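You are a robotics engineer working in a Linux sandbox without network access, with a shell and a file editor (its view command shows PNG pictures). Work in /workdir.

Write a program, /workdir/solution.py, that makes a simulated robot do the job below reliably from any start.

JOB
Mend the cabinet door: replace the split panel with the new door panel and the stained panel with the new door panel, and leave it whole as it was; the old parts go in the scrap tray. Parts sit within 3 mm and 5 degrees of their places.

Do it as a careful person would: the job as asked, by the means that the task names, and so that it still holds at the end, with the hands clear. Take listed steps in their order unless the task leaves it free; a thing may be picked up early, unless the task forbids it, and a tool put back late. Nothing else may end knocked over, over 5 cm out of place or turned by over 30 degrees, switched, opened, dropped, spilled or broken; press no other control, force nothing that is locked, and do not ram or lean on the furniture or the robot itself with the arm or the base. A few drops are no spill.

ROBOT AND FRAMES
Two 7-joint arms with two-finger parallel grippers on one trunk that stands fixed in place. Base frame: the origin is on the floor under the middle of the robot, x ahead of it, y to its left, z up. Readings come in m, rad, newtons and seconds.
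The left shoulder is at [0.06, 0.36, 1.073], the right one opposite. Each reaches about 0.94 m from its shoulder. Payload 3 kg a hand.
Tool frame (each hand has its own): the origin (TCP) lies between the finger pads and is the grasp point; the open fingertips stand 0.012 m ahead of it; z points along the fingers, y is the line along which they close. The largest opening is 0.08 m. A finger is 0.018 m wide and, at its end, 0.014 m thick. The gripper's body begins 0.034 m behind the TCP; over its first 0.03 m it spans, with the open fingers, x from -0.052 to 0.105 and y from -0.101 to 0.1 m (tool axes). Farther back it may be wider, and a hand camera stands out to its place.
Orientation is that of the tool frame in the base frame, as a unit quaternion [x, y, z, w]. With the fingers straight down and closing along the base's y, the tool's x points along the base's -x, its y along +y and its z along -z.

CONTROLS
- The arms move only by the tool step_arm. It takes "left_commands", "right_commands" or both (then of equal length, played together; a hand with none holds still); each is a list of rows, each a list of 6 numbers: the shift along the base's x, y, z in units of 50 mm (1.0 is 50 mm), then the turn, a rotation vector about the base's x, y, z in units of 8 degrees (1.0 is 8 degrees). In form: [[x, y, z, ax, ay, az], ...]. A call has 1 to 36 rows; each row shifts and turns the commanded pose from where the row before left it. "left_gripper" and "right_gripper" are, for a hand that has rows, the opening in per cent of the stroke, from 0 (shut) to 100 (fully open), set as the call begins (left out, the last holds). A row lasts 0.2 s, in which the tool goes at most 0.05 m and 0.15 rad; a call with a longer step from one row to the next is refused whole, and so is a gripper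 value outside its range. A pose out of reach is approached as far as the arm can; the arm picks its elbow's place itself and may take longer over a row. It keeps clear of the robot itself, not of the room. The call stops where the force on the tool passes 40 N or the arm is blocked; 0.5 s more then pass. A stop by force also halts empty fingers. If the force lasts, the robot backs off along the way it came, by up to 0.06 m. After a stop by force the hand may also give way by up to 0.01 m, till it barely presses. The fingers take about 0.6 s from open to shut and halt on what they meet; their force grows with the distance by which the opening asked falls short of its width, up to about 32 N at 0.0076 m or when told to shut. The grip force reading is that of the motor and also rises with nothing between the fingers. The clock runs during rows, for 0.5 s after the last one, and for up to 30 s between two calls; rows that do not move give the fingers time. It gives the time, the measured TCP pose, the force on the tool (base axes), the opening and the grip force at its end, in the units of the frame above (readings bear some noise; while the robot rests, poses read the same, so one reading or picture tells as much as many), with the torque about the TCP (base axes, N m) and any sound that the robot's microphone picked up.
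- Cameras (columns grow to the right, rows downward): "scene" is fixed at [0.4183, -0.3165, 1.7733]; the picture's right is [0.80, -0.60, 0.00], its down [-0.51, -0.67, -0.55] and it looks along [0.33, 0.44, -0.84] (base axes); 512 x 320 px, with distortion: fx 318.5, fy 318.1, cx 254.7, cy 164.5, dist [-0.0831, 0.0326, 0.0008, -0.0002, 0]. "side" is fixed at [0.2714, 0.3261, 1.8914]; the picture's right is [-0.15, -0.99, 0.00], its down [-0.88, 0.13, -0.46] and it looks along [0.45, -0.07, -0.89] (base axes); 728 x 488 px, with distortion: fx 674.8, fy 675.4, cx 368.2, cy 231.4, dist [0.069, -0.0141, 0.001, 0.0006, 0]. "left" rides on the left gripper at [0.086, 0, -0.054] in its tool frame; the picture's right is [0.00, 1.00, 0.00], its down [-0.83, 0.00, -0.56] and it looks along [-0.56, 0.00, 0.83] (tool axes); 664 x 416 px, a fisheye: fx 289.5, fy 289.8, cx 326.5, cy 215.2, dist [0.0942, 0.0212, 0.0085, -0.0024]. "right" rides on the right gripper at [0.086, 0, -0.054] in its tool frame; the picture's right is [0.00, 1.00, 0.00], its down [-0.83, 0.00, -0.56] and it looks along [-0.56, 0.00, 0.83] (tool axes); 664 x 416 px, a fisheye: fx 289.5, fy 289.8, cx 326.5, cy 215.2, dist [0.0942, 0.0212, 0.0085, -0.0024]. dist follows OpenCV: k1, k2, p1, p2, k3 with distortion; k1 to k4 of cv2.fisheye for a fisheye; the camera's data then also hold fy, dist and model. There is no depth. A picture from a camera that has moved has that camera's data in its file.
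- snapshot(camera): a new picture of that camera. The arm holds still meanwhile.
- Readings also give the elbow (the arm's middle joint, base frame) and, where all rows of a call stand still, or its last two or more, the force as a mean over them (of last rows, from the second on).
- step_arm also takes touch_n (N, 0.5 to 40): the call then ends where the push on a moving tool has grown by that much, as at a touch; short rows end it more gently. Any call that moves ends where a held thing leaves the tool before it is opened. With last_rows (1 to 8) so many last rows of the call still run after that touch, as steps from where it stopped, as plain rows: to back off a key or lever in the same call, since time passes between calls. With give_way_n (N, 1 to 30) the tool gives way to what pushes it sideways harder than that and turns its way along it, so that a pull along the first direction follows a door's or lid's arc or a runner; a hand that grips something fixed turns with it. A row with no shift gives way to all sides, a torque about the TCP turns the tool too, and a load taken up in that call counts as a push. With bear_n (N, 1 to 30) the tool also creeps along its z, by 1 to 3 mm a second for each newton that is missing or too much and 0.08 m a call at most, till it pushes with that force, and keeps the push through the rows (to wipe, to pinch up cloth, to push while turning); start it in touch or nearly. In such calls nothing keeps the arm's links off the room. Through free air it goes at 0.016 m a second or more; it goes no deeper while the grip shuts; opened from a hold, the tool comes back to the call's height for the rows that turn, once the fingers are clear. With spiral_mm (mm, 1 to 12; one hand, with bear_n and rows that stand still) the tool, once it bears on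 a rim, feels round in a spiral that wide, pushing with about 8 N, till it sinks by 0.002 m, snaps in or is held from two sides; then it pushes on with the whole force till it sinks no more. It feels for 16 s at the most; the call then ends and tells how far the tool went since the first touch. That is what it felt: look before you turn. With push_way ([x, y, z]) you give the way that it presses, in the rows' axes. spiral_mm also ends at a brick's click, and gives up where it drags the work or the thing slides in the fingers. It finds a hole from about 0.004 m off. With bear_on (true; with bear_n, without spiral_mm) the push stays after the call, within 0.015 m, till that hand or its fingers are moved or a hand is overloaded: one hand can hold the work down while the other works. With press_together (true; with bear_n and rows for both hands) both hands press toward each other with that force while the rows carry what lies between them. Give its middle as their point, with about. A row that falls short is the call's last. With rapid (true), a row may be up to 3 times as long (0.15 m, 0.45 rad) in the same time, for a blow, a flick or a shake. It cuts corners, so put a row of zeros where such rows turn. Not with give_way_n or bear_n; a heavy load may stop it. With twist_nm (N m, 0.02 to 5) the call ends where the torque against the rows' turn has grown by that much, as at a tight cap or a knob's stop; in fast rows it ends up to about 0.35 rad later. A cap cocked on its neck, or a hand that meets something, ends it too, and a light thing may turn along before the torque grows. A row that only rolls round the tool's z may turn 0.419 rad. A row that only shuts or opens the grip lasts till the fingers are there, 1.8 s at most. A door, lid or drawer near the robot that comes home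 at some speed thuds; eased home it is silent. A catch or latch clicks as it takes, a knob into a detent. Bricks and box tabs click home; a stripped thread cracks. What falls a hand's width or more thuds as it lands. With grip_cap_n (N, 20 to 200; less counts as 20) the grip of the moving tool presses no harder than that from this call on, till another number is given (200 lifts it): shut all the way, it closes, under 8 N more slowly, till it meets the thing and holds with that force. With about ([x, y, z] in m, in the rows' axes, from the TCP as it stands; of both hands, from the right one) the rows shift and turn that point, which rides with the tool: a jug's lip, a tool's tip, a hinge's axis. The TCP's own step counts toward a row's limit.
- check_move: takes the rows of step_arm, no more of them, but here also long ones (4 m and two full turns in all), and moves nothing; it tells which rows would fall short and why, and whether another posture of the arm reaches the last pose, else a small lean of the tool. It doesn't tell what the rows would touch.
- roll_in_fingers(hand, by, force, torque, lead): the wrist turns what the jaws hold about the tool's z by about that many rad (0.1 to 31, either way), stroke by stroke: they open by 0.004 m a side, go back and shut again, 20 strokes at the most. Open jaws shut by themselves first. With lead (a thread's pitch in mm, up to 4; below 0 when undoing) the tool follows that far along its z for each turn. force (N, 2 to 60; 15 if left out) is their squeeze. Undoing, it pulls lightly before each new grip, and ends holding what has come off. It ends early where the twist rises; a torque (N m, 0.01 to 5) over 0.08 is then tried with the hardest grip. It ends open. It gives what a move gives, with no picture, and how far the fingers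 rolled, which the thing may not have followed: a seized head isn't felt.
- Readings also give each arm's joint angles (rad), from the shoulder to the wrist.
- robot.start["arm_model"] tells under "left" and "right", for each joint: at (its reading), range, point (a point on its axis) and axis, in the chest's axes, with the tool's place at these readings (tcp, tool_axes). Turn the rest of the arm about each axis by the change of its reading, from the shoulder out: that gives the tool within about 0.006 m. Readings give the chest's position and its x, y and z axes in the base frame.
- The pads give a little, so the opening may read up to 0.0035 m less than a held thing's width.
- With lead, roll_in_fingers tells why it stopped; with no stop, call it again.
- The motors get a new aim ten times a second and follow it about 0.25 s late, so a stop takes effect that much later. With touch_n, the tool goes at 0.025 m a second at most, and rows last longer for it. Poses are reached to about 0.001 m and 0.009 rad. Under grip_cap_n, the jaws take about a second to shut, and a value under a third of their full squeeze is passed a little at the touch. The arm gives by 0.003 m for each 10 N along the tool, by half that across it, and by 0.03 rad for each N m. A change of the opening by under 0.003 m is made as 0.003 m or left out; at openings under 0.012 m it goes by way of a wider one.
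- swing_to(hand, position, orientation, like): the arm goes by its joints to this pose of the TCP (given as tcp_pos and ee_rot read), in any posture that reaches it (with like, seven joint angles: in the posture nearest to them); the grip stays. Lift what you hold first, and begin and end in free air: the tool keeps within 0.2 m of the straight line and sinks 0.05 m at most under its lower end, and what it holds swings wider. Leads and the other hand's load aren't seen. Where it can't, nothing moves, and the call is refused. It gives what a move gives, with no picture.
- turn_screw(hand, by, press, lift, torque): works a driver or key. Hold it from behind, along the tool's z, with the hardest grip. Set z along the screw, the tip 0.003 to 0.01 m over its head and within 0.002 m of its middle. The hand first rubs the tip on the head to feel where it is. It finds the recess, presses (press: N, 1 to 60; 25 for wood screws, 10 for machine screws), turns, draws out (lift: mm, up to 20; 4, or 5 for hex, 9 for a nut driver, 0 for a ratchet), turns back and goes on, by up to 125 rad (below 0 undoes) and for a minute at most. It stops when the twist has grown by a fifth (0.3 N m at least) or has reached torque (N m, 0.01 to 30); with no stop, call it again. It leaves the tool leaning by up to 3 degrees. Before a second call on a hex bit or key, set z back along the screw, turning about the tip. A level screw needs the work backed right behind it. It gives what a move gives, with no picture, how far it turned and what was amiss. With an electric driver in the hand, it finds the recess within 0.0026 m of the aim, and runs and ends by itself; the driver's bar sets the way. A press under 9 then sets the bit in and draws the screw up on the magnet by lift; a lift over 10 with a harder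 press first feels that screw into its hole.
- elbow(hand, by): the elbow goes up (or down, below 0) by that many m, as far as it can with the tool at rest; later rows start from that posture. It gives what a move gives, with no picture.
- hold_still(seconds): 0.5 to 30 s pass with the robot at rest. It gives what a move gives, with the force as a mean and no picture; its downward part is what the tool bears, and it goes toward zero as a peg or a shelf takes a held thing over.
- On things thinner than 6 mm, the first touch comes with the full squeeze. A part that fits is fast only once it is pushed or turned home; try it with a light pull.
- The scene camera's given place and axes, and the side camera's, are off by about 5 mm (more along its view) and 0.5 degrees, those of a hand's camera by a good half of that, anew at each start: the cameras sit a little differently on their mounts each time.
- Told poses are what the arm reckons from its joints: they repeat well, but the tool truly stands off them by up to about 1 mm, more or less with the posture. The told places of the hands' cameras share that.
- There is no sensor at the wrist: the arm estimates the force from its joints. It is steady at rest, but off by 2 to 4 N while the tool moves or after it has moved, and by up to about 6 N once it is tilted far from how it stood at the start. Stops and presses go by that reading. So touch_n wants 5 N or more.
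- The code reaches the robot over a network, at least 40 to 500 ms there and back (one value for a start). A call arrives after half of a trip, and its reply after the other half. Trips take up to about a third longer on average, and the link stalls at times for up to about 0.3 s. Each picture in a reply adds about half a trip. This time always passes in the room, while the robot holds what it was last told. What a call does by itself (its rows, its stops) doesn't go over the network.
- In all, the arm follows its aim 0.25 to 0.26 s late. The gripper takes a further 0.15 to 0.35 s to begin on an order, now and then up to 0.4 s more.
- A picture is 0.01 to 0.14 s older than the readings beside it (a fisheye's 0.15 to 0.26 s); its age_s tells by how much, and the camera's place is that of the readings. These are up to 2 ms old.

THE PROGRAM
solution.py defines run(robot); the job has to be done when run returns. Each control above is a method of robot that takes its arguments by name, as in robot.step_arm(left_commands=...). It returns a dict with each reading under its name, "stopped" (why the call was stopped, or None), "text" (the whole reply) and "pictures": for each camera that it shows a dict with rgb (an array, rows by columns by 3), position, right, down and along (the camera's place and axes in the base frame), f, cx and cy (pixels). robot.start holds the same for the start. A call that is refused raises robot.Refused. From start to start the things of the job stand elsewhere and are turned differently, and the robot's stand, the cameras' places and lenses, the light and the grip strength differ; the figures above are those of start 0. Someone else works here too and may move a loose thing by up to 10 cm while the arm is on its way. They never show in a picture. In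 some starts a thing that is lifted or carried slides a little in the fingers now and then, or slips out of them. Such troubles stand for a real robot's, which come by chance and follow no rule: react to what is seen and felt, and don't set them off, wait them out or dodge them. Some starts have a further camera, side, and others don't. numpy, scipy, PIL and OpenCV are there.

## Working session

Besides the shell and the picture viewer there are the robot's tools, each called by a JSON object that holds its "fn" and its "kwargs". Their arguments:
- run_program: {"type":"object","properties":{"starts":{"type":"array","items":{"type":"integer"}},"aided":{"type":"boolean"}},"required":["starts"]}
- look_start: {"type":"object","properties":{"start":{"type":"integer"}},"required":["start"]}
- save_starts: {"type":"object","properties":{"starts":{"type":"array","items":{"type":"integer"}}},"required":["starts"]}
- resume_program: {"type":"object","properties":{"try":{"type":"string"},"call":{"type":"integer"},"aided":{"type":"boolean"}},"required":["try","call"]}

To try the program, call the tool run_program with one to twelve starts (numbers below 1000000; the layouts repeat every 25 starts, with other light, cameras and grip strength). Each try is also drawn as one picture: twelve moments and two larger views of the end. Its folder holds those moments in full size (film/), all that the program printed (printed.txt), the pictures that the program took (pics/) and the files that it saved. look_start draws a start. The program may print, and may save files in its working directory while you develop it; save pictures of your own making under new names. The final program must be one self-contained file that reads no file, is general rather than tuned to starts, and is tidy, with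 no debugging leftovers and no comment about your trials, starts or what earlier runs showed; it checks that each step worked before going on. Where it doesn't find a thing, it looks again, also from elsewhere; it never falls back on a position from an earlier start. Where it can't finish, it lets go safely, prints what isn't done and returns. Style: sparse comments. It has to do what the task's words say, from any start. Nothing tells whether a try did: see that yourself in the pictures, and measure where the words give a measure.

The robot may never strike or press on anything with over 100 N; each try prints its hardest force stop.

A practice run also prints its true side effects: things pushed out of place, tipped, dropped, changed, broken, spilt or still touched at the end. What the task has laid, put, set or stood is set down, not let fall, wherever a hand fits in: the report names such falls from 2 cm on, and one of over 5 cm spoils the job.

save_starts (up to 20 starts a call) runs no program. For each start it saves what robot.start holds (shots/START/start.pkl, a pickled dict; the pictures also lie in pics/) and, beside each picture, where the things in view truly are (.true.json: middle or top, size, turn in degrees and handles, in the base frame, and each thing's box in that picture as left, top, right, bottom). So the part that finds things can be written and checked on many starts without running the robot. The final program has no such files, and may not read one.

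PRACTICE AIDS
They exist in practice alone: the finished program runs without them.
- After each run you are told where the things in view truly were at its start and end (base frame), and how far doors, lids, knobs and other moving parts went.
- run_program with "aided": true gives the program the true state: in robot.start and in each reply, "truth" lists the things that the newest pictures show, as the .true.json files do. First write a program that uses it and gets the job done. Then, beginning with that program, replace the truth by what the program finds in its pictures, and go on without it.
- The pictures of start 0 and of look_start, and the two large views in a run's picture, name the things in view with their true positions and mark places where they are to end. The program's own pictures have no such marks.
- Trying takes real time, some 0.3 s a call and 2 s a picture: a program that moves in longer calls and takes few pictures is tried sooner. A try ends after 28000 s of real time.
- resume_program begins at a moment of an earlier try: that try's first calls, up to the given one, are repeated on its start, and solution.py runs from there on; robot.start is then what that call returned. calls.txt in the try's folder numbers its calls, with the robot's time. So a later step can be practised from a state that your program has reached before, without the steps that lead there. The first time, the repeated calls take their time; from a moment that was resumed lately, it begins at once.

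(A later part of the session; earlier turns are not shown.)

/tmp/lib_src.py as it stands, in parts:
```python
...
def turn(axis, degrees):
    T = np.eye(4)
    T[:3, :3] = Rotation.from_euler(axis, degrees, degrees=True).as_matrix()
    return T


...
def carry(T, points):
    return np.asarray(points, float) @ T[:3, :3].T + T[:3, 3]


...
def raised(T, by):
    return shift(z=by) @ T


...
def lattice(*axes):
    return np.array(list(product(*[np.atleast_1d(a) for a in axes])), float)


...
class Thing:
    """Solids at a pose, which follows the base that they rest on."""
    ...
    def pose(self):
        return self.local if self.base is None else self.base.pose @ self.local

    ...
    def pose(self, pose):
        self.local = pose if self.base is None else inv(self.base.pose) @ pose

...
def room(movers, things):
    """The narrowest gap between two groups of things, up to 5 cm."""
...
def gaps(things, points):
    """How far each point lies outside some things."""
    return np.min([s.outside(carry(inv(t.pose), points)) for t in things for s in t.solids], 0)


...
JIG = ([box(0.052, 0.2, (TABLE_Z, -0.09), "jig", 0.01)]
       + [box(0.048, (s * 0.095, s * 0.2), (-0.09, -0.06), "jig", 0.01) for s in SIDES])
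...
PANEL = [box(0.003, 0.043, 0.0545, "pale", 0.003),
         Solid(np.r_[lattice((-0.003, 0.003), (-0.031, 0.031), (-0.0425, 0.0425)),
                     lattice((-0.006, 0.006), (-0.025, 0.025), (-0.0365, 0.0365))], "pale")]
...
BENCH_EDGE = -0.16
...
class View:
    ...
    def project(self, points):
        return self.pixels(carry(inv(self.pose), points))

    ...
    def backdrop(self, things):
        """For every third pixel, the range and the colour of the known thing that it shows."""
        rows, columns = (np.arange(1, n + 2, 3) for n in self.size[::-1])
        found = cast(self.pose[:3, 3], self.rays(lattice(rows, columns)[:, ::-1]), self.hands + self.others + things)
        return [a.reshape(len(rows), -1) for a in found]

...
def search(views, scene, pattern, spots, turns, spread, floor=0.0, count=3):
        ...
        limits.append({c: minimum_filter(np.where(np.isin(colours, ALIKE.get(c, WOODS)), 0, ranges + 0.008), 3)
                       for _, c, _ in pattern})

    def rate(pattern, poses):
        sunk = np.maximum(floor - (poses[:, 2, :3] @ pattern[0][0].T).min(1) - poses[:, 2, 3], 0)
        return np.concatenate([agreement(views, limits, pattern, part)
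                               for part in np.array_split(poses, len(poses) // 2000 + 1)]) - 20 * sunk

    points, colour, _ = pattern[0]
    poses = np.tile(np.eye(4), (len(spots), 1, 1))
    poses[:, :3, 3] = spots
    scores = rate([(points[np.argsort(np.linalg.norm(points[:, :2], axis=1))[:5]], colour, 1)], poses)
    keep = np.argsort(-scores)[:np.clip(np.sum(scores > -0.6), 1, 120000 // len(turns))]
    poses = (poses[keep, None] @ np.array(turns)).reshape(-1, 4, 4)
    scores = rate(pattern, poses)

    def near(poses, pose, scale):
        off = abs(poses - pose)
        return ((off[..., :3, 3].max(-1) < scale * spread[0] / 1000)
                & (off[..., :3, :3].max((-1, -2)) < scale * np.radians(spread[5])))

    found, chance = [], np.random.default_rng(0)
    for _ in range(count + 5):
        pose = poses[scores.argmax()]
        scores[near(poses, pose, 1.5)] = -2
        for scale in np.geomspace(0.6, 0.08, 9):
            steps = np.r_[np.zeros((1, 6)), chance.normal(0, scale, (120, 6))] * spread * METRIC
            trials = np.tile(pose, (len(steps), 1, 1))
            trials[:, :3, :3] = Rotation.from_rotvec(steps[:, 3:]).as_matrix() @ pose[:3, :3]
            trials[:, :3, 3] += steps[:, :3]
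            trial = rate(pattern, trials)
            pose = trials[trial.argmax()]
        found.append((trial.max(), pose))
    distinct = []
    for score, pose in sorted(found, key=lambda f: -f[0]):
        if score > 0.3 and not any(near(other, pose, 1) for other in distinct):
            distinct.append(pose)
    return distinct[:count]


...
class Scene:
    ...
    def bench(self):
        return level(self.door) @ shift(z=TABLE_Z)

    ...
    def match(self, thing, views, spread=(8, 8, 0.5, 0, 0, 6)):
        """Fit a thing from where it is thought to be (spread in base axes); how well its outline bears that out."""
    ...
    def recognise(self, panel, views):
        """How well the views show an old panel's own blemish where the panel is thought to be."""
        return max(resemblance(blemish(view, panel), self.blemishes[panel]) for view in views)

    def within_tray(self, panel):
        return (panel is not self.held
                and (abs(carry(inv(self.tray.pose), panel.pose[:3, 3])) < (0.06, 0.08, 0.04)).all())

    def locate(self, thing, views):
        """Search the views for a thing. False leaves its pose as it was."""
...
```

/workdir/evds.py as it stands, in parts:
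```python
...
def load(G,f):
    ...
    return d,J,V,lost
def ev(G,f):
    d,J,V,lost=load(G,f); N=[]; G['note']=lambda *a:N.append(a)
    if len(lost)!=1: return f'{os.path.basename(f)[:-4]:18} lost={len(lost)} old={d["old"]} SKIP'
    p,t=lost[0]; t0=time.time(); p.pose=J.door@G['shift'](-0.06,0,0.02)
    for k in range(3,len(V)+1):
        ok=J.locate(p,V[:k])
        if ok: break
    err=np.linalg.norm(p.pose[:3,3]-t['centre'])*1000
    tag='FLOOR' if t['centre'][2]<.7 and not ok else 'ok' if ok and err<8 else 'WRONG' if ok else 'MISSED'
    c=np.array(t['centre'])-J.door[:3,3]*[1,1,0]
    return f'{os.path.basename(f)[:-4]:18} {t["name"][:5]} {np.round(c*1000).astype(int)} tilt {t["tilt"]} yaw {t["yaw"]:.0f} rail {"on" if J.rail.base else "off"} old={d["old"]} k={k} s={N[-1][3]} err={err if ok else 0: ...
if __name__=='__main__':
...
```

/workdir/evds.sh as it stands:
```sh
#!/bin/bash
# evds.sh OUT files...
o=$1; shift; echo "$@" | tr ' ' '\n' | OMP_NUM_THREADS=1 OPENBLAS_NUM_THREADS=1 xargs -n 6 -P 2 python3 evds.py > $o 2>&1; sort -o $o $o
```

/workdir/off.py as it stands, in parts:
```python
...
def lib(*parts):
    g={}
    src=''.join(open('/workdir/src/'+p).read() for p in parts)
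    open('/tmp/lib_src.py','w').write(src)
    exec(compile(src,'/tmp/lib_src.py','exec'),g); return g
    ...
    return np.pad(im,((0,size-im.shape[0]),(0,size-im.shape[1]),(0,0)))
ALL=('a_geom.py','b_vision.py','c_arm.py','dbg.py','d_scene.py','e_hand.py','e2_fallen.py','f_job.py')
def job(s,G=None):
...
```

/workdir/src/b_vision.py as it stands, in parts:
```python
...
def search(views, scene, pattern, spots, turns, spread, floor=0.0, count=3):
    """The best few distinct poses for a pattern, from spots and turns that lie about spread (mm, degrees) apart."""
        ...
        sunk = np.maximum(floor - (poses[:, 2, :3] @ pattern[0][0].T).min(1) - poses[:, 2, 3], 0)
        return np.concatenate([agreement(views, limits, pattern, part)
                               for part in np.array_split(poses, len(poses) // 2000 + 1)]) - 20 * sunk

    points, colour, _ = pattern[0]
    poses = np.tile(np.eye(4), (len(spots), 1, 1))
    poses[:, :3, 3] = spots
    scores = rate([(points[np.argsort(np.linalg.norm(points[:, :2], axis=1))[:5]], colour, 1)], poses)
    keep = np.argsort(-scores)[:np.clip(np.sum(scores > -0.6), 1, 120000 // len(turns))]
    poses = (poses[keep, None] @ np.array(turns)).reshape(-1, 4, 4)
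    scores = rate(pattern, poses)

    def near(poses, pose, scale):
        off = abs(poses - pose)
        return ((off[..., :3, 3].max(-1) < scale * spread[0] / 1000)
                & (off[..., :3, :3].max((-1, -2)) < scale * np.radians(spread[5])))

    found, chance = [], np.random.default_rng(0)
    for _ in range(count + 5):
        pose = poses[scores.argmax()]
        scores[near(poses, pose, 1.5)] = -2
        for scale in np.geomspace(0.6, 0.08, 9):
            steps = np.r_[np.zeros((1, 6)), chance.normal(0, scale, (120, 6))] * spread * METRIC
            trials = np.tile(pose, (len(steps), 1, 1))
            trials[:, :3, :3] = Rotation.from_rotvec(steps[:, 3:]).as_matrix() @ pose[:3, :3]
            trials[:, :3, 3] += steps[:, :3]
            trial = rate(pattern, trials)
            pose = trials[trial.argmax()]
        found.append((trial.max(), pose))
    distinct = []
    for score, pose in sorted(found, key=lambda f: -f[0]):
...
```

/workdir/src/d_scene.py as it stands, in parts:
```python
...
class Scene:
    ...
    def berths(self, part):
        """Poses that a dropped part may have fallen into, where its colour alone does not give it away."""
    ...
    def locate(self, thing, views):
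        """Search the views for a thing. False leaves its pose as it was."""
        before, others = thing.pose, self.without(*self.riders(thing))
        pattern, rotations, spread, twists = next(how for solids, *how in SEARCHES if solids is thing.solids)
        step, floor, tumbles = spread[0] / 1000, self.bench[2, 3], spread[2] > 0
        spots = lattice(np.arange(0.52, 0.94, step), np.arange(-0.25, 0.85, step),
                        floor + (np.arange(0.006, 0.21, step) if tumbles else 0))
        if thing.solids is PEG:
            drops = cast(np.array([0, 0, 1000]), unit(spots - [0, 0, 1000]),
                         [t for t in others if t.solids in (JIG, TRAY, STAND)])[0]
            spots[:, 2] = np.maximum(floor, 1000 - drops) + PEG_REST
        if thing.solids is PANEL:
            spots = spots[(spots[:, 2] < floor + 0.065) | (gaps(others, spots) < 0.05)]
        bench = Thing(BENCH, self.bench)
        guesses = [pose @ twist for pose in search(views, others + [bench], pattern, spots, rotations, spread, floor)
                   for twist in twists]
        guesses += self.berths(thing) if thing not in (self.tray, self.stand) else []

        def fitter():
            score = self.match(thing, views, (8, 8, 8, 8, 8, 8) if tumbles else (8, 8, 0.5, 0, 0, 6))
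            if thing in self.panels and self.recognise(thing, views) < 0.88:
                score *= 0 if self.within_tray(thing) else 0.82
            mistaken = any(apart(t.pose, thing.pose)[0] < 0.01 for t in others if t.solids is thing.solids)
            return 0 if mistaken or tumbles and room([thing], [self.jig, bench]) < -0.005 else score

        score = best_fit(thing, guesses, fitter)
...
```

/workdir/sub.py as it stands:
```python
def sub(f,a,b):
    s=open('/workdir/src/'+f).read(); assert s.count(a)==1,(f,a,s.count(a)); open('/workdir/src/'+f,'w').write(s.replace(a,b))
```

View /tmp/m.png

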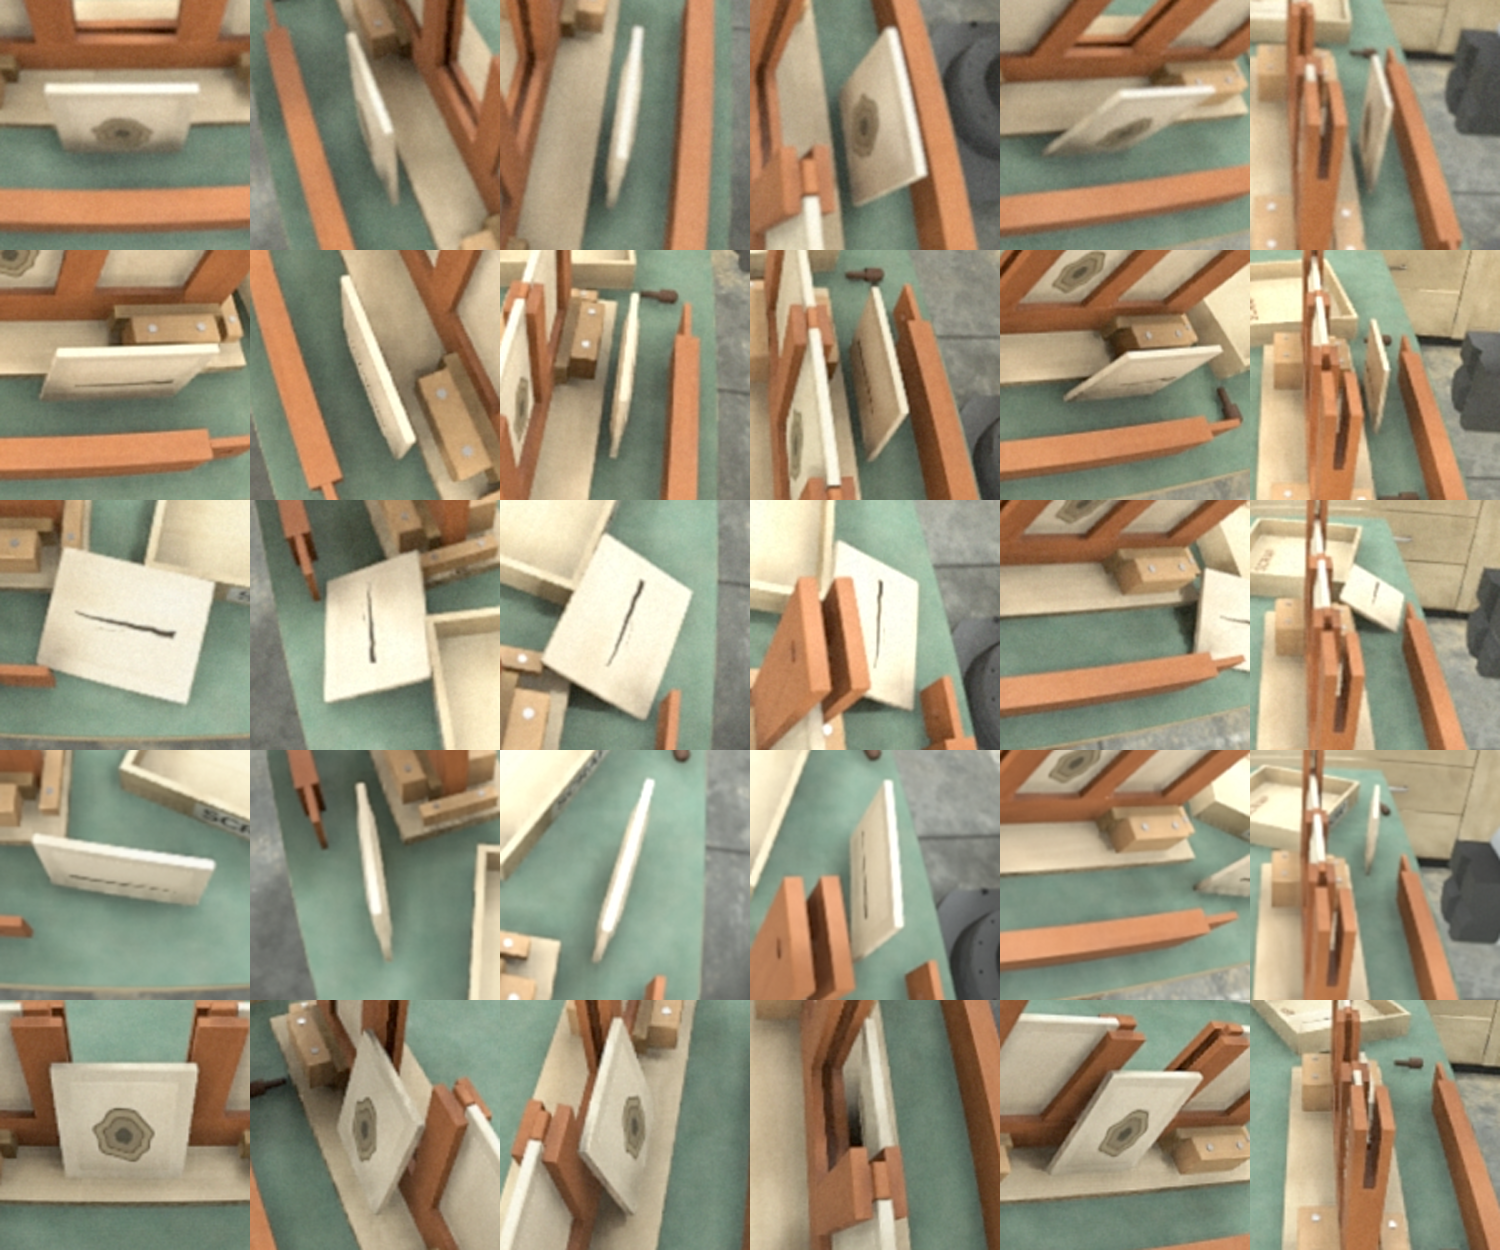

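```bash
cd /workdir && cat > /tmp/t.py <<'E'
import sys; sys.path.insert(0,'/workdir')
from evds import *
G=lib(*ALL); sh,turn=G['shift'],G['turn']; TP={}
from scipy.ndimage import minimum_filter
for f in ['080_start10_141','080_start4_94','069_start0_94','059_start18_87','081_start141_0','053_start10_130','076_start20_161','078_start0_161','080_start4_329']:
    d,J,V,lost=load(G,f'ds/{f}.pkl'); p,t=lost[0]; G['note']=lambda *a:None
    c=t['centre']; tl=t['tilt']
    cand=[sh(*c)@turn('z',t['yaw']+h)@turn('y',s*(90-tl))@turn('x',x) for h in range(0,360,45) for s in (1,-1) for x in (0,45,90,135)]
    def pre(T):
        p.pose=T; return G['share'](G['fit']([(v,p) for v in V[:3]],{p:(1,1,1,5,5,5)},J.things,(8,)))
    cand=sorted(cand,key=lambda T:-pre(T))[:5]
    s=G['best_fit'](p,cand,lambda:J.match(p,V[:4],(8,8,8,8,8,8))); TP[f]=p.pose
    out=[]
    for k in (3,len(V)):
        lim=[]
        for ranges,colours in (v.backdrop(J.things+[G['Thing'](G['BENCH'],J.bench)]) for v in V[:k]):
            lim.append({c:minimum_filter(np.where(np.isin(colours,G['ALIKE'].get(c,G['WOODS'])),0,ranges+.008),3) for c in ('pale','bench')})
        P=(p.pose@turn('y',-90))[None]; pat=G['PANEL_PATTERN']
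        out+=[k,G['agreement'](V[:k],lim,pat,P).round(2),G['agreement'](V[:k],lim,pat[:1],P).round(2)]
    px=V[0].project(G['carry'](p.pose,[[0,.03,.04],[0,-.03,-.04]])).round().astype(int).clip(0,[663,415])
    print(f,round(s,2),G['mm'](p.pose)[:3],c,'rec',round(J.recognise(p,V),2) if p in J.panels else '',out,V[0].rgb[px[:,1],px[:,0]].round(),flush=True)
pickle.dump(TP,open('/tmp/TP.pkl','wb'))
E
python3 /tmp/t.py 2>&1 | tr -d '\n' | sed 's/array//g; s/]]/]]\n/g'
```

```text
080_start10_141 0.88 [638.4 244.1 792.1] [0.638, 0.243, 0.794] rec 0.98 [3, ([0.58]), ([0.79]), 9, ([0.61]), ([0.63])] [[149. 135. 105.] [ 81.  75.  56.]]
080_start4_94 0.85 [639.8 159.3 781.3] [0.64, 0.159, 0.783] rec 0.96 [3, ([0.62]), ([0.9]), 9, ([0.45]), ([0.33])] [[164. 147. 116.] [ 86.  75.  57.]]
069_start0_94 0.86 [624.1  61.5 758.2] [0.624, 0.062, 0.76] rec 1.0 [3, ([0.91]), ([0.93]), 9, ([0.88]), ([0.94])] [[187. 174. 141.] [196. 189. 161.]]
059_start18_87 0.93 [619.7  45.2 781.1] [0.619, 0.045, 0.783] rec 0.88 [3, ([0.63]), ([0.61]), 6, ([0.79]), ([0.77])] [[157. 145. 115.] [122. 115.  88.]]
081_start141_0 0.74 [685.3 293.  802.8] [0.686, 0.293, 0.806] rec 1.0 [3, ([0.48]), ([0.86]), 9, ([0.69]), ([0.88])] [[172. 157. 125.] [150. 134. 104.]]
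053_start10_130 0.93 [609.  486.8 747.8] [0.609, 0.486, 0.749] rec 0.99 [3, ([0.63]), ([0.95]), 3, ([0.63]), ([0.95])] [[187. 173. 139.] [206. 195. 163.]]
076_start20_161 0.9 [618.4 180.1 767.1] [0.619, 0.181, 0.769] rec 0.96 [3, ([0.78]), ([0.82]), 3, ([0.78]), ([0.82])] [[171. 154. 121.] [144. 131. 103.]]
078_start0_161 0.93 [753.5 522.4 803.9] [0.753, 0.522, 0.804] rec  [3, ([0.87]), ([0.89]), 9, ([0.86]), ([0.95])] [[122.  75.  44.] [187. 173. 138.]]
080_start4_329 0.86 [ 756.2 -154.4  780.4] [0.756, -0.155, 0.789] rec 0.96 [3, ([0.27]), ([0.21]), 6, ([0.46]), ([0.44])] [[195. 182. 145.] [149. 133. 103.]]
```

```bash
cd /workdir && cat > /tmp/t.py <<'E'
import sys; sys.path.insert(0,'/workdir')
from evds import *
G=lib(*ALL); sh,turn,lattice=G['shift'],G['turn'],G['lattice']; TP=pickle.load(open('/tmp/TP.pkl','rb'))
from scipy.ndimage import minimum_filter
for f in TP:
    d,J,V,lost=load(G,f'ds/{f}.pkl'); c=TP[f][:3,3]; floor=J.bench[2,3]
    spots=lattice(np.arange(.52,.94,.014),np.arange(-.25,.85,.014),floor+np.arange(.006,.21,.014))
    spots=spots[(spots[:,2]<floor+.065)|(G['gaps'](J.things,spots)<.05)]
    near=np.argsort(np.linalg.norm(spots-c,axis=1))[:8]
    for k in sorted({3,len(V)}):
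        lim=[]
        for ranges,colours in (v.backdrop(J.things+[G['Thing'](G['BENCH'],J.bench)]) for v in V[:k]):
            lim.append({c:minimum_filter(np.where(np.isin(colours,G['ALIKE'].get(c,G['WOODS'])),0,ranges+.008),3) for c in ('pale','bench')})
        P=np.tile(np.eye(4),(len(spots),1,1)); P[:,:3,3]=spots; pts=G['PANEL_PATTERN'][0][0]; o=''
        for name,q in [('cross',pts[np.argsort(np.linalg.norm(pts[:,:2],axis=1))[:5]]),('ball',np.r_[np.eye(3),-np.eye(3)]*.004)]:
            s=G['agreement'](V[:k],lim,[(q,'pale',1)],P); b=s[near].max()
            o+=f' | {name} true {b:.2f} rank {np.sum(s>b)} n>-.6 {np.sum(s>-.6)} n>0 {np.sum(s>0)} n>.3 {np.sum(s>.3)}'
        print(f,k,len(spots),o,flush=True)
E
python3 /tmp/t.py
```

```text
080_start10_141 3 16322  | cross true 0.31 rank 1375 n>-.6 6770 n>0 2001 n>.3 1405 | ball true 0.62 rank 868 n>-.6 7515 n>0 1807 n>.3 1392
080_start10_141 9 16322  | cross true 0.23 rank 1487 n>-.6 5713 n>0 2017 n>.3 1303 | ball true 0.63 rank 709 n>-.6 6839 n>0 1794 n>.3 1309
080_start4_94 3 16659  | cross true 0.47 rank 310 n>-.6 6158 n>0 1080 n>.3 547 | ball true 0.74 rank 212 n>-.6 7009 n>0 1106 n>.3 728
080_start4_94 9 16659  | cross true 0.17 rank 708 n>-.6 4474 n>0 966 n>.3 503 | ball true 0.59 rank 225 n>-.6 5885 n>0 951 n>.3 569
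069_start0_94 3 16795  | cross true 0.95 rank 0 n>-.6 7254 n>0 631 n>.3 410 | ball true 0.95 rank 0 n>-.6 8230 n>0 597 n>.3 444
069_start0_94 9 16795  | cross true 0.98 rank 1 n>-.6 3901 n>0 546 n>.3 299 | ball true 0.98 rank 2 n>-.6 5398 n>0 579 n>.3 316
059_start18_87 3 16760  | cross true 0.16 rank 267 n>-.6 7308 n>0 362 n>.3 203 | ball true 0.78 rank 10 n>-.6 8367 n>0 359 n>.3 227
059_start18_87 6 16760  | cross true 0.24 rank 132 n>-.6 4336 n>0 273 n>.3 110 | ball true 0.82 rank 17 n>-.6 5640 n>0 330 n>.3 187
081_start141_0 3 16481  | cross true 0.88 rank 24 n>-.6 5931 n>0 1244 n>.3 814 | ball true 0.85 rank 170 n>-.6 6993 n>0 1240 n>.3 1047
081_start141_0 9 16481  | cross true 0.54 rank 313 n>-.6 4757 n>0 1104 n>.3 674 | ball true 0.79 rank 161 n>-.6 6133 n>0 1102 n>.3 849
053_start10_130 3 16830  | cross true 0.95 rank 0 n>-.6 8813 n>0 2743 n>.3 2174 | ball true 0.95 rank 0 n>-.6 9255 n>0 2307 n>.3 1994
076_start20_161 3 16447  | cross true 0.75 rank 66 n>-.6 8502 n>0 994 n>.3 631 | ball true 0.95 rank 28 n>-.6 9365 n>0 914 n>.3 764
078_start0_161 3 16004  | cross true 0.93 rank 0 n>-.6 6273 n>0 1120 n>.3 880 | ball true 0.93 rank 0 n>-.6 7055 n>0 1016 n>.3 868
078_start0_161 9 16004  | cross true 0.91 rank 9 n>-.6 4039 n>0 740 n>.3 420 | ball true 0.97 rank 18 n>-.6 5390 n>0 729 n>.3 430
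080_start4_329 3 15632  | cross true 0.00 rank 650 n>-.6 9190 n>0 650 n>.3 348 | ball true 0.00 rank 693 n>-.6 9840 n>0 693 n>.3 506
080_start4_329 6 15632  | cross true 0.00 rank 973 n>-.6 4965 n>0 973 n>.3 491 | ball true 0.00 rank 1017 n>-.6 6032 n>0 1017 n>.3 648
```

```bash
cd /workdir && cat > /tmp/t.py <<'E'
import sys; sys.path.insert(0,'/workdir')
from evds import *
G=lib(*ALL); TP=pickle.load(open('/tmp/TP.pkl','rb'))
src=open('/tmp/lib_src.py').read().replace("    distinct = []\n","    distinct = []; print([(round(s,2),(p[:3,3]*1000).round().tolist()) for s,p in found])\n")
G={}; exec(src,G)
for f in ['069_start0_94','078_start0_161','076_start20_161','053_start10_130','059_start18_87']:
    d,J,V,lost=load(G,f'ds/{f}.pkl'); G['note']=print; print(f,(TP[f][:3,3]*1000).round())
    J.locate(lost[0][0],V[:3])
    p=lost[0][0]; p.pose=TP[f]; print('room',G['room']([p],[J.jig,G['Thing'](G['BENCH'],J.bench)]), J.within_tray(p))
E
python3 /tmp/t.py | sed 's/np.float64//g; s/\.0,/,/g'
```

```text
069_start0_94 [624.  61. 758.]
[((0.93), [629, 64, 755.0]), ((0.92), [628, 65, 756.0]), ((0.84), [629, 42, 793.0]), ((0.84), [628, 44, 793.0]), ((0.92), [633, 64, 757.0]), ((0.82), [633, 54, 790.0]), ((0.72), [640, 75, 789.0]), ((0.76), [626, 56, 785.0])]
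locate pale 3 0.28 [720.5 388.1 842.4  -0.2  -5.6 -10.1]
room -0.010172887089066246 False
078_start0_161 [753. 522. 804.]
[((0.89), [748, 522, 815.0]), ((0.82), [736, 507, 845.0]), ((0.84), [745, 537, 816.0]), ((0.88), [749, 516, 798.0]), ((0.82), [750, 527, 817.0]), ((0.81), [721, 513, 848.0]), ((0.78), [743, 497, 845.0]), ((0.84), [751, 526, 810.0])]
locate pale 3 0.55 [ 754.8  524.2  801.2 -149.5   47.6   15.4]
room -0.00925992951529575 False
076_start20_161 [618. 180. 767.]
[((0.8), [917, 150, 791.0]), ((0.84), [634, 168, 773.0]), ((0.77), [934, 180, 795.0]), ((0.78), [616, 177, 757.0]), ((0.78), [621, 169, 760.0]), ((0.75), [931, 160, 812.0]), ((0.77), [935, 184, 803.0]), ((0.81), [911, 161, 801.0])]
locate pale 3 0.21 [906.  152.7 800.5  49.7 136.8   0.1]
room -0.002010231626627515 False
053_start10_130 [609. 487. 748.]
[((0.74), [859, 119, 797.0]), ((0.74), [876, 130, 795.0]), ((0.73), [911, 112, 775.0]), ((0.74), [861, 135, 809.0]), ((0.75), [830, 128, 820.0]), ((0.74), [849, 110, 805.0]), ((0.74), [859, 130, 799.0]), ((0.74), [750, 171, 875.0])]
locate pale 3 0.28 [822.4 129.6 830.8 -46.4  84.9  76.4]
room -0.0010200030442239043 False
059_start18_87 [620.  45. 781.]
[((0.72), [712, -268, 789.0]), ((0.67), [723, -268, 791.0]), ((0.51), [517, -22, 797.0]), ((0.7), [710, -267, 796.0]), ((0.7), [713, -271, 789.0]), ((0.64), [643, -233, 822.0]), ((0.71), [647, -240, 816.0]), ((0.71), [676, -238, 818.0])]
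locate pale 3 0.33 [ 689.4 -246.1  815.1   62.9   89.4   21.8]
room -0.001213612308608461 False
```

```bash
cd /workdir && python3 - <<'E'
from sub import sub
sub('d_scene.py','''        if thing.solids is PANEL:
            spots = spots[(spots[:, 2] < floor + 0.065) | (gaps(others, spots) < 0.05)]
''','''        if thing.solids is PANEL:  # The search widens with each view.
            spots = spots[np.linalg.norm(spots[:, :2] - before[:2, 3], axis=1) < 0.055 * len(views)]
            spots = spots[(spots[:, 2] < floor + 0.065) | (gaps(others, spots) < 0.05)]
''')
sub('d_scene.py','''            return 0 if mistaken or tumbles and room([thing], [self.jig, bench]) < -0.005 else score
''','''            sunk = tumbles and room([thing], [Thing(JIG[:1], self.jig.pose), bench]) < -0.005
            return 0 if mistaken or sunk else score
''')
sub('b_vision.py','''1, 120000 // len(turns))]''','''1, 300000 // len(turns))]''')
sub('b_vision.py','''        scores[near(poses, pose, 1.5)] = -2
''','''        scores[near(poses, pose, 1.5)] = -2
        scores[np.linalg.norm(poses[:, :3, 3] - pose[:3, 3], axis=1) < 0.004 * spread[0]] -= 0.08
''')
s=open('evds.py').read()
s=s.replace("p.pose=J.door@G['shift'](-0.06,0,0.02)","p.pose=G['shift'](*last_seen(d))")
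s=s.replace("def ev(G,f):",'''def last_seen(d):
    import re
    if d['run'].startswith('081'): return [.675,.29,.87]
    pos=tcp=None
    for l in open(f'/workdir/runs/{d["run"]}/log.txt'):
        if l.startswith('#'):
            n=int(l.split()[0][1:]); tcp=[float(x) for x in re.search(r'\\[(.*?)\\]',l)[1].split(',')]
            if n>d['n']-2*len(d['views']): break
            if 'drag' in l.split()[2] or 'hook' in l.split()[2] or 'brink' in l.split()[2] or 'scoop' in l.split()[2]: pos=tcp
        elif l.startswith('MISS') and 'slipped' in l: pos=tcp
        elif l.startswith('locate pale') and float(l.split()[3])>.66: pos=[float(x)/1000 for x in re.search(r'\\[(.*?)\\]',l)[1].split()[:3]]
    return pos or tcp
def ev(G,f):''')
s=s.replace("""old={d["old"]} k=""","""d={np.linalg.norm(np.subtract(last_seen(d),t['centre'])[:2]):.2f} k=""")
open('evds.py','w').write(s)
E
./evds.sh /tmp/ev1.txt $(grep "MISSED" ds_base.txt | grep -v 078_start1 | awk '{print "ds/"$1".pkl"}') ds/081*; cat /tmp/ev1.txt
```

```text
053_start10_130    split [-101  246  749] tilt 172 yaw -177 rail off d=0.01 k=3 s=0.93 err=2 12s ok
053_start10_145    split [-101  321  746] tilt 180 yaw 5 rail off d=0.00 k=3 s=0.97 err=2 12s ok
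059_start18_87     split [ -92 -245  783] tilt 90 yaw -9 rail off d=0.03 k=3 s=0.92 err=3 12s ok
069_start0_94      split [ -86 -228  760] tilt 25 yaw 165 rail off d=0.04 k=3 s=0.89 err=2 11s ok
076_start20_161    stain [ -91 -108  769] tilt 142 yaw 180 rail off d=0.14 k=3 s=0.9 err=2 13s ok
078_start0_161     door  [ 43 232 804] tilt 67 yaw -72 rail off d=0.08 k=3 s=0.91 err=1 12s ok
080_start10_141    stain [-72   3 794] tilt 90 yaw -90 rail off d=0.00 k=9 s=0.34 err=0 159s MISSED
080_start4_329     stain [  46 -396  789] tilt 90 yaw 133 rail on d=0.36 k=6 s=0.27 err=0 60s MISSED
080_start4_94      split [-70 -82 783] tilt 90 yaw 0 rail off d=0.09 k=9 s=0.41 err=0 148s MISSED
081_start141_0     stain [-23   3 806] tilt 80 yaw -90 rail off d=0.01 k=9 s=0.38 err=0 154s MISSED
```

```bash
cd /workdir; cat > /tmp/t.py <<'E'
import sys; sys.path.insert(0,'/workdir')
from evds import *
G=lib(*ALL); TP=pickle.load(open('/tmp/TP.pkl','rb'))
src=open('/tmp/lib_src.py').read().replace("    distinct = []\n","    distinct = []; print(len(keep),[(round(s,2),(p[:3,3]*1000).round().astype(int).tolist(),p[:3,2].round(1).tolist()) for s,p in found])\n")
G={}; exec(src,G)
for f in ['080_start10_141','080_start4_94','081_start141_0']:
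    d,J,V,lost=load(G,f'ds/{f}.pkl'); G['note']=print; print(f,(TP[f][:3,3]*1000).round(),TP[f][:3,0].round(2))
    for k in (3,5):
        lost[0][0].pose=G['shift'](*last_seen(d)); J.locate(lost[0][0],V[:k])
E
python3 /tmp/t.py | sed 's/np.float64//g'
```

```text
080_start10_141 [638. 244. 792.] [ 1.   -0.01 -0.  ]
806 [((0.78), [689, 244, 756], [-0.0, -0.1, 1.0]), ((0.78), [687, 247, 756], [0.1, -0.2, 1.0]), ((0.55), [520, 140, 801], [0.8, 0.0, 0.6]), ((0.75), [682, 241, 766], [0.1, 0.2, 1.0]), ((0.55), [702, 379, 774], [-0.0, 0.0, 1.0]), ((0.52), [727, 147, 760], [-0.0, -0.1, 1.0]), ((0.48), [520, 198, 801], [0.8, 0.0, 0.6]), ((0.6), [730, 327, 749], [-0.2, 0.0, 1.0])]
locate pale 3 0.34 [723.1 231.6 829.4   5.8  -4.6   2. ]
806 [((0.68), [690, 245, 752], [-0.0, -0.0, 1.0]), ((0.7), [846, 118, 775], [0.6, -0.2, 0.8]), ((0.76), [764, 14, 849], [0.9, 0.0, 0.5]), ((0.71), [720, 155, 759], [0.1, 0.3, 1.0]), ((0.66), [757, 77, 898], [0.7, -0.1, 0.7]), ((0.7), [686, 246, 763], [-0.3, -0.0, 0.9]), ((0.75), [783, -5, 825], [0.8, -0.1, 0.6]), ((0.67), [719, 351, 762], [0.1, -0.2, 1.0])]
locate pale 5 0.29 [ 717.1  153.7  766.5  104.6   -1.1 -146.5]
080_start4_94 [640. 159. 781.] [ 1.   -0.01 -0.  ]
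806 [((0.82), [688, 173, 775], [-0.3, -0.1, 1.0]), ((0.82), [689, 167, 760], [0.1, -0.1, 1.0]), ((0.65), [702, 380, 785], [-0.0, -0.1, 1.0]), ((0.76), [684, 108, 776], [0.3, 0.9, 0.4]), ((0.55), [520, 254, 801], [0.8, 0.0, 0.6]), ((0.55), [520, 156, 801], [0.8, 0.0, 0.6]), ((0.76), [686, 109, 780], [-0.2, -0.9, -0.4]), ((0.82), [689, 177, 769], [-0.1, -0.0, 1.0])]
locate pale 3 0.38 [686.9 163.5 763.9  -0.9  99.1  -2.7]
806 [((0.79), [721, 298, 755], [0.1, -0.2, 1.0]), ((0.72), [729, 205, 756], [-0.1, -0.1, 1.0]), ((0.71), [731, 158, 757], [0.0, -0.0, 1.0]), ((0.69), [521, 270, 801], [0.8, -0.0, 0.6]), ((0.66), [518, 146, 776], [0.5, -0.1, 0.8]), ((0.67), [732, 96, 750], [0.1, -0.1, 1.0]), ((0.68), [519, 191, 769], [0.6, -0.0, 0.8]), ((0.61), [520, 324, 801], [0.8, 0.0, 0.6])]
locate pale 5 0.17 [711.7 358.9 860.6   0.4  -3.   -0.1]
081_start141_0 [685. 293. 803.] [ 0.98  0.01 -0.19]
806 [((0.85), [706, 289, 802], [0.4, 0.2, 0.9]), ((0.81), [688, 261, 813], [0.5, 0.9, 0.1]), ((0.72), [687, 330, 829], [0.8, 0.0, 0.6]), ((0.81), [691, 263, 819], [-0.5, -0.9, -0.1]), ((0.75), [714, 279, 779], [0.2, 0.3, 0.9]), ((0.71), [723, 345, 796], [0.7, -0.3, 0.7]), ((0.84), [691, 329, 818], [-0.6, 0.8, 0.0]), ((0.61), [548, 226, 762], [0.0, 0.0, 1.0])]
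locate pale 3 0.23 [702.7 290.6 807.6 -10.7 115.5 -18.4]
806 [((0.78), [730, 277, 757], [0.0, -0.1, 1.0]), ((0.79), [717, 308, 761], [0.0, 0.0, 1.0]), ((0.76), [700, 263, 813], [1.0, 0.1, 0.1]), ((0.71), [731, 149, 761], [0.1, -0.0, 1.0]), ((0.77), [707, 321, 801], [0.9, -0.4, 0.3]), ((0.76), [716, 216, 764], [0.0, -0.3, 1.0]), ((0.78), [718, 268, 760], [0.1, -0.3, 1.0]), ((0.65), [713, 379, 761], [0.0, -0.2, 1.0])]
locate pale 5 0.19 [726.2 273.3 767.1 -64.4  76.5  76.7]
```

```bash
cd /workdir && python3 - <<'E'
from sub import sub
sub('b_vision.py','''    points, colour, _ = pattern[0]
    poses = np.tile''','''    def judge(poses):
        world = points @ poses[:, :3, :3].transpose(0, 2, 1) + poses[:, None, :3, 3]
        return rate(pattern, poses) - (1.5 * np.mean(gaps(scene, world) < 0.001, 1) if scene else 0)

    points, colour, _ = pattern[0]
    poses = np.tile''')
sub('b_vision.py','''    scores = rate(pattern, poses)

''','''    poses = poses[np.argsort(-rate(pattern, poses))[:15000]]
    scores = judge(poses)

''')
sub('b_vision.py','''            trial = rate(pattern, trials)
''','''            trial = judge(trials)
''')
E
cat > /tmp/t.py <<'E'
import sys; sys.path.insert(0,'/workdir')
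from evds import *
G=lib(*ALL); TP=pickle.load(open('/tmp/TP.pkl','rb'))
src=open('/tmp/lib_src.py').read().replace("    distinct = []\n","    distinct = []; print(len(keep),[(round(s,2),(p[:3,3]*1000).round().astype(int).tolist(),p[:3,2].round(1).tolist()) for s,p in found])\n")
G={}; exec(src,G)
for f in ['080_start10_141','080_start4_94','081_start141_0']:
    d,J,V,lost=load(G,f'ds/{f}.pkl'); G['note']=print; print(f,(TP[f][:3,3]*1000).round(),TP[f][:3,0].round(2))
    for k in (3,5):
        t=time.time(); lost[0][0].pose=G['shift'](*last_seen(d)); J.locate(lost[0][0],V[:k]); print(round(time.time()-t))
E
python3 /tmp/t.py | sed 's/np.float64//g'
```

```text
080_start10_141 [638. 244. 792.] [ 1.   -0.01 -0.  ]
806 [((0.55), [516, 141, 806], [0.8, 0.0, 0.7]), ((0.73), [637, 240, 795], [-1.0, 0.0, 0.1]), ((0.48), [520, 198, 801], [0.8, 0.0, 0.6]), ((0.48), [688, 248, 756], [-0.1, 0.0, 1.0]), ((0.54), [700, 355, 815], [0.2, 0.2, 1.0]), ((0.58), [779, 112, 871], [0.5, -0.5, 0.7]), ((0.38), [520, 310, 801], [0.8, 0.0, 0.6]), ((0.76), [639, 248, 802], [-1.0, 0.1, 0.1])]
locate pale 3 0.57 [638.5 244.  806.2 179.4  -1.4  -1.6]
8
806 [((0.7), [846, 119, 778], [0.6, -0.2, 0.8]), ((0.71), [773, 10, 843], [0.8, -0.1, 0.6]), ((0.7), [764, 79, 884], [0.6, -0.0, 0.8]), ((0.77), [774, 10, 841], [0.7, 0.0, 0.7]), ((0.63), [757, 87, 899], [0.8, -0.1, 0.6]), ((0.63), [638, 250, 808], [-1.0, 0.1, 0.1]), ((0.53), [868, 136, 786], [-0.2, -0.8, 0.5]), ((0.73), [764, 27, 861], [0.8, 0.2, 0.6])]
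locate pale 5 0.24 [769.6   5.1 839.8  -7.2 133.4  52.8]
12
080_start4_94 [640. 159. 781.] [ 1.   -0.01 -0.  ]
806 [((0.81), [639, 161, 797], [-1.0, 0.0, 0.1]), ((0.55), [520, 156, 801], [0.8, 0.0, 0.6]), ((0.55), [520, 268, 801], [0.8, 0.0, 0.6]), ((0.5), [521, 323, 800], [0.8, -0.0, 0.6]), ((0.55), [519, 214, 802], [0.8, 0.0, 0.6]), ((0.6), [519, 148, 791], [0.6, -0.1, 0.8]), ((0.73), [637, 166, 813], [-1.0, 0.1, 0.1]), ((0.68), [684, 191, 788], [-0.5, -0.0, 0.9])]
locate pale 3 0.88 [639.8 160.2 781.6  89.6  -0.2  -0.4]
8
806 [((0.65), [520, 268, 801], [0.8, 0.0, 0.6]), ((0.71), [520, 146, 776], [0.6, 0.1, 0.8]), ((0.74), [519, 201, 774], [0.6, 0.2, 0.8]), ((0.62), [521, 323, 800], [0.8, -0.0, 0.6]), ((0.6), [520, 58, 801], [0.8, 0.0, 0.6]), ((0.63), [518, 449, 801], [0.8, -0.0, 0.6]), ((0.58), [645, 167, 824], [-1.0, 0.0, 0.3]), ((0.65), [523, 147, 807], [0.8, 0.0, 0.5])]
locate pale 5 0.26 [516.8 149.3 770.4 -44.7  99.8  97.9]
12
081_start141_0 [685. 293. 803.] [ 0.98  0.01 -0.19]
806 [((0.75), [675, 282, 814], [-0.9, 0.3, 0.3]), ((0.76), [748, 264, 783], [0.8, -0.0, 0.6]), ((0.74), [679, 314, 852], [0.9, 0.3, 0.4]), ((0.86), [710, 294, 797], [0.4, -0.0, 0.9]), ((0.6), [519, 294, 798], [0.8, -0.0, 0.6]), ((0.55), [520, 240, 801], [0.8, 0.0, 0.6]), ((0.64), [669, 259, 891], [0.8, 0.0, 0.5]), ((0.73), [677, 321, 848], [0.8, -0.1, 0.6])]
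locate pale 3 0.34 [675.4 284.8 807.8 158.5  -8.3 -30. ]
9
806 [((0.78), [692, 293, 812], [-1.0, 0.0, -0.0]), ((0.73), [744, 258, 790], [0.8, 0.0, 0.6]), ((0.64), [521, 308, 800], [0.8, -0.0, 0.6]), ((0.79), [691, 297, 813], [1.0, -0.0, 0.0]), ((0.73), [746, 310, 783], [0.8, 0.0, 0.5]), ((0.57), [521, 238, 802], [0.8, 0.0, 0.6]), ((0.71), [760, 86, 949], [-0.0, -0.4, 0.9]), ((0.71), [747, 232, 784], [0.8, 0.0, 0.6])]
locate pale 5 0.74 [ 685.4  293.   802.8    0.4 -169.    -0.1]
13
```

```bash
cd /workdir && python3 - <<'E'
from sub import sub
sub('d_scene.py','''        spots = lattice(np.arange(0.52, 0.94, step), np.arange(-0.25, 0.85, step),
                        floor + (np.arange(0.006, 0.21, step) if tumbles else 0))
''','''        spots = carry(self.bench, lattice(np.arange(BENCH_EDGE, 0.23, step), np.arange(-0.57, 0.57, step),
                                          np.arange(0.006, 0.21, step) if tumbles else 0))
''')
sub('d_scene.py','''        guesses += self.berths(thing)''','''        if thing.solids is PANEL:
            guesses += [raised(pose, floor - Thing(PANEL, pose).points()[:, 2].min()) for pose in guesses]
        guesses += self.berths(thing)''')
E
nohup ./evds.sh /tmp/ev1.txt $(grep -v "SKIP\|FLOOR\|078_start1_1" ds_base.txt | awk '{print "ds/"$1".pkl"}') ds/081* ds/069_start6_96.pkl ds/080_start6_137.pkl > /dev/null 2>&1; awk '{print $NF}' /tmp/ev1.txt | sort | uniq -c; grep -v "k=3.* ok$" /tmp/ev1.txt
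```

```text
Still running in the background as job /tmp/bash_jobs.1000/f8297218e631 (pid 22659).
```

```bash
cd /workdir; cat /tmp/bash_jobs.1000/f8297218e631/stdout; sort -t= -k4 /tmp/ev1.txt | grep " ok$" | awk '{for(i=1;i<=NF;i++) if($i~/^s=/) print substr($i,3)}' | sort -n | head -8 | tr '\n' ' '; diff -r bak/v5c src | head -80
```

```text
      2 FLOOR
     11 MISSED
    103 ok
048_start7_91      split [-74  76 772] tilt 31 yaw -91 rail off d=0.25 k=3 s=0.21 err=0 7s MISSED
053_start10_130    split [-101  246  749] tilt 172 yaw -177 rail off d=0.01 k=3 s=0.19 err=0 9s MISSED
053_start10_237    split [-127  360  746] tilt 180 yaw -70 rail off d=0.02 k=3 s=0.29 err=0 9s MISSED
058_start15_107    split [ 103 -256  770] tilt 24 yaw 135 rail off d=0.20 k=3 s=0.3 err=0 8s MISSED
059_start10_123    split [-80 109 765] tilt 149 yaw -179 rail off d=0.44 k=3 s=0.24 err=0 10s MISSED
059_start10_217    split [-80 109 765] tilt 149 yaw -179 rail on d=0.44 k=3 s=0.49 err=0 10s MISSED
069_start2_82      split [-144  -83  753] tilt 20 yaw -167 rail off d=0.21 k=3 s=0.3 err=0 10s MISSED
069_start6_96      split [-304  -99    6] tilt 180 yaw 168 rail off d=0.28 k=9 s=0.19 err=0 115s FLOOR
076_start21_136    stain [-98  -1 777] tilt 139 yaw -90 rail off d=0.01 k=6 s=0.24 err=0 53s MISSED
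078_start5_152     door  [  0 -10 921] tilt 90 yaw -90 rail off d=0.01 k=3 s=0.4 err=0 10s MISSED
080_start10_141    stain [-72   3 794] tilt 90 yaw -90 rail off d=0.00 k=9 s=0.32 err=0 116s MISSED
080_start2_86      split [-88  42 777] tilt 156 yaw -87 rail off d=0.04 k=4 s=0.95 err=2 21s ok
080_start4_329     stain [  46 -396  789] tilt 90 yaw 133 rail on d=0.36 k=6 s=0.43 err=0 46s MISSED
080_start6_137     stain [-916 -112   27] tilt 35 yaw -44 rail off d=0.85 k=8 s=0.2 err=0 92s FLOOR
081_start141_0     stain [-23   3 806] tilt 80 yaw -90 rail off d=0.01 k=4 s=0.75 err=3 22s ok
0.75 0.81 0.81 0.81 0.82 0.82 0.83 0.84 diff -r bak/v5c/b_vision.py src/b_vision.py
225a226,229
>     def judge(poses):
>         world = points @ poses[:, :3, :3].transpose(0, 2, 1) + poses[:, None, :3, 3]
>         return rate(pattern, poses) - (1.5 * np.mean(gaps(scene, world) < 0.001, 1) if scene else 0)
> 
230c234
<     keep = np.argsort(-scores)[:np.clip(np.sum(scores > -0.6), 1, 120000 // len(turns))]
---
>     keep = np.argsort(-scores)[:np.clip(np.sum(scores > -0.6), 1, 300000 // len(turns))]
232c236,237
<     scores = rate(pattern, poses)
---
>     poses = poses[np.argsort(-rate(pattern, poses))[:15000]]
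>     scores = judge(poses)
242a248
>         scores[np.linalg.norm(poses[:, :3, 3] - pose[:3, 3], axis=1) < 0.004 * spread[0]] -= 0.08
248c254
<             trial = rate(pattern, trials)
---
>             trial = judge(trials)
diff -r bak/v5c/d_scene.py src/d_scene.py
225,226c225,226
<         spots = lattice(np.arange(0.52, 0.94, step), np.arange(-0.25, 0.85, step),
<                         floor + (np.arange(0.006, 0.21, step) if tumbles else 0))
---
>         spots = carry(self.bench, lattice(np.arange(BENCH_EDGE, 0.23, step), np.arange(-0.57, 0.57, step),
>                                           np.arange(0.006, 0.21, step) if tumbles else 0))
231c231,232
<         if thing.solids is PANEL:
---
>         if thing.solids is PANEL:  # The search widens with each view.
>             spots = spots[np.linalg.norm(spots[:, :2] - before[:2, 3], axis=1) < 0.055 * len(views)]
235a237,238
>         if thing.solids is PANEL:
>             guesses += [raised(pose, floor - Thing(PANEL, pose).points()[:, 2].min()) for pose in guesses]
243c246,247
<             return 0 if mistaken or tumbles and room([thing], [self.jig, bench]) < -0.005 else score
---
>             sunk = tumbles and room([thing], [Thing(JIG[:1], self.jig.pose), bench]) < -0.005
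>             return 0 if mistaken or sunk else score
Only in bak/v5c: final_solution.py
```

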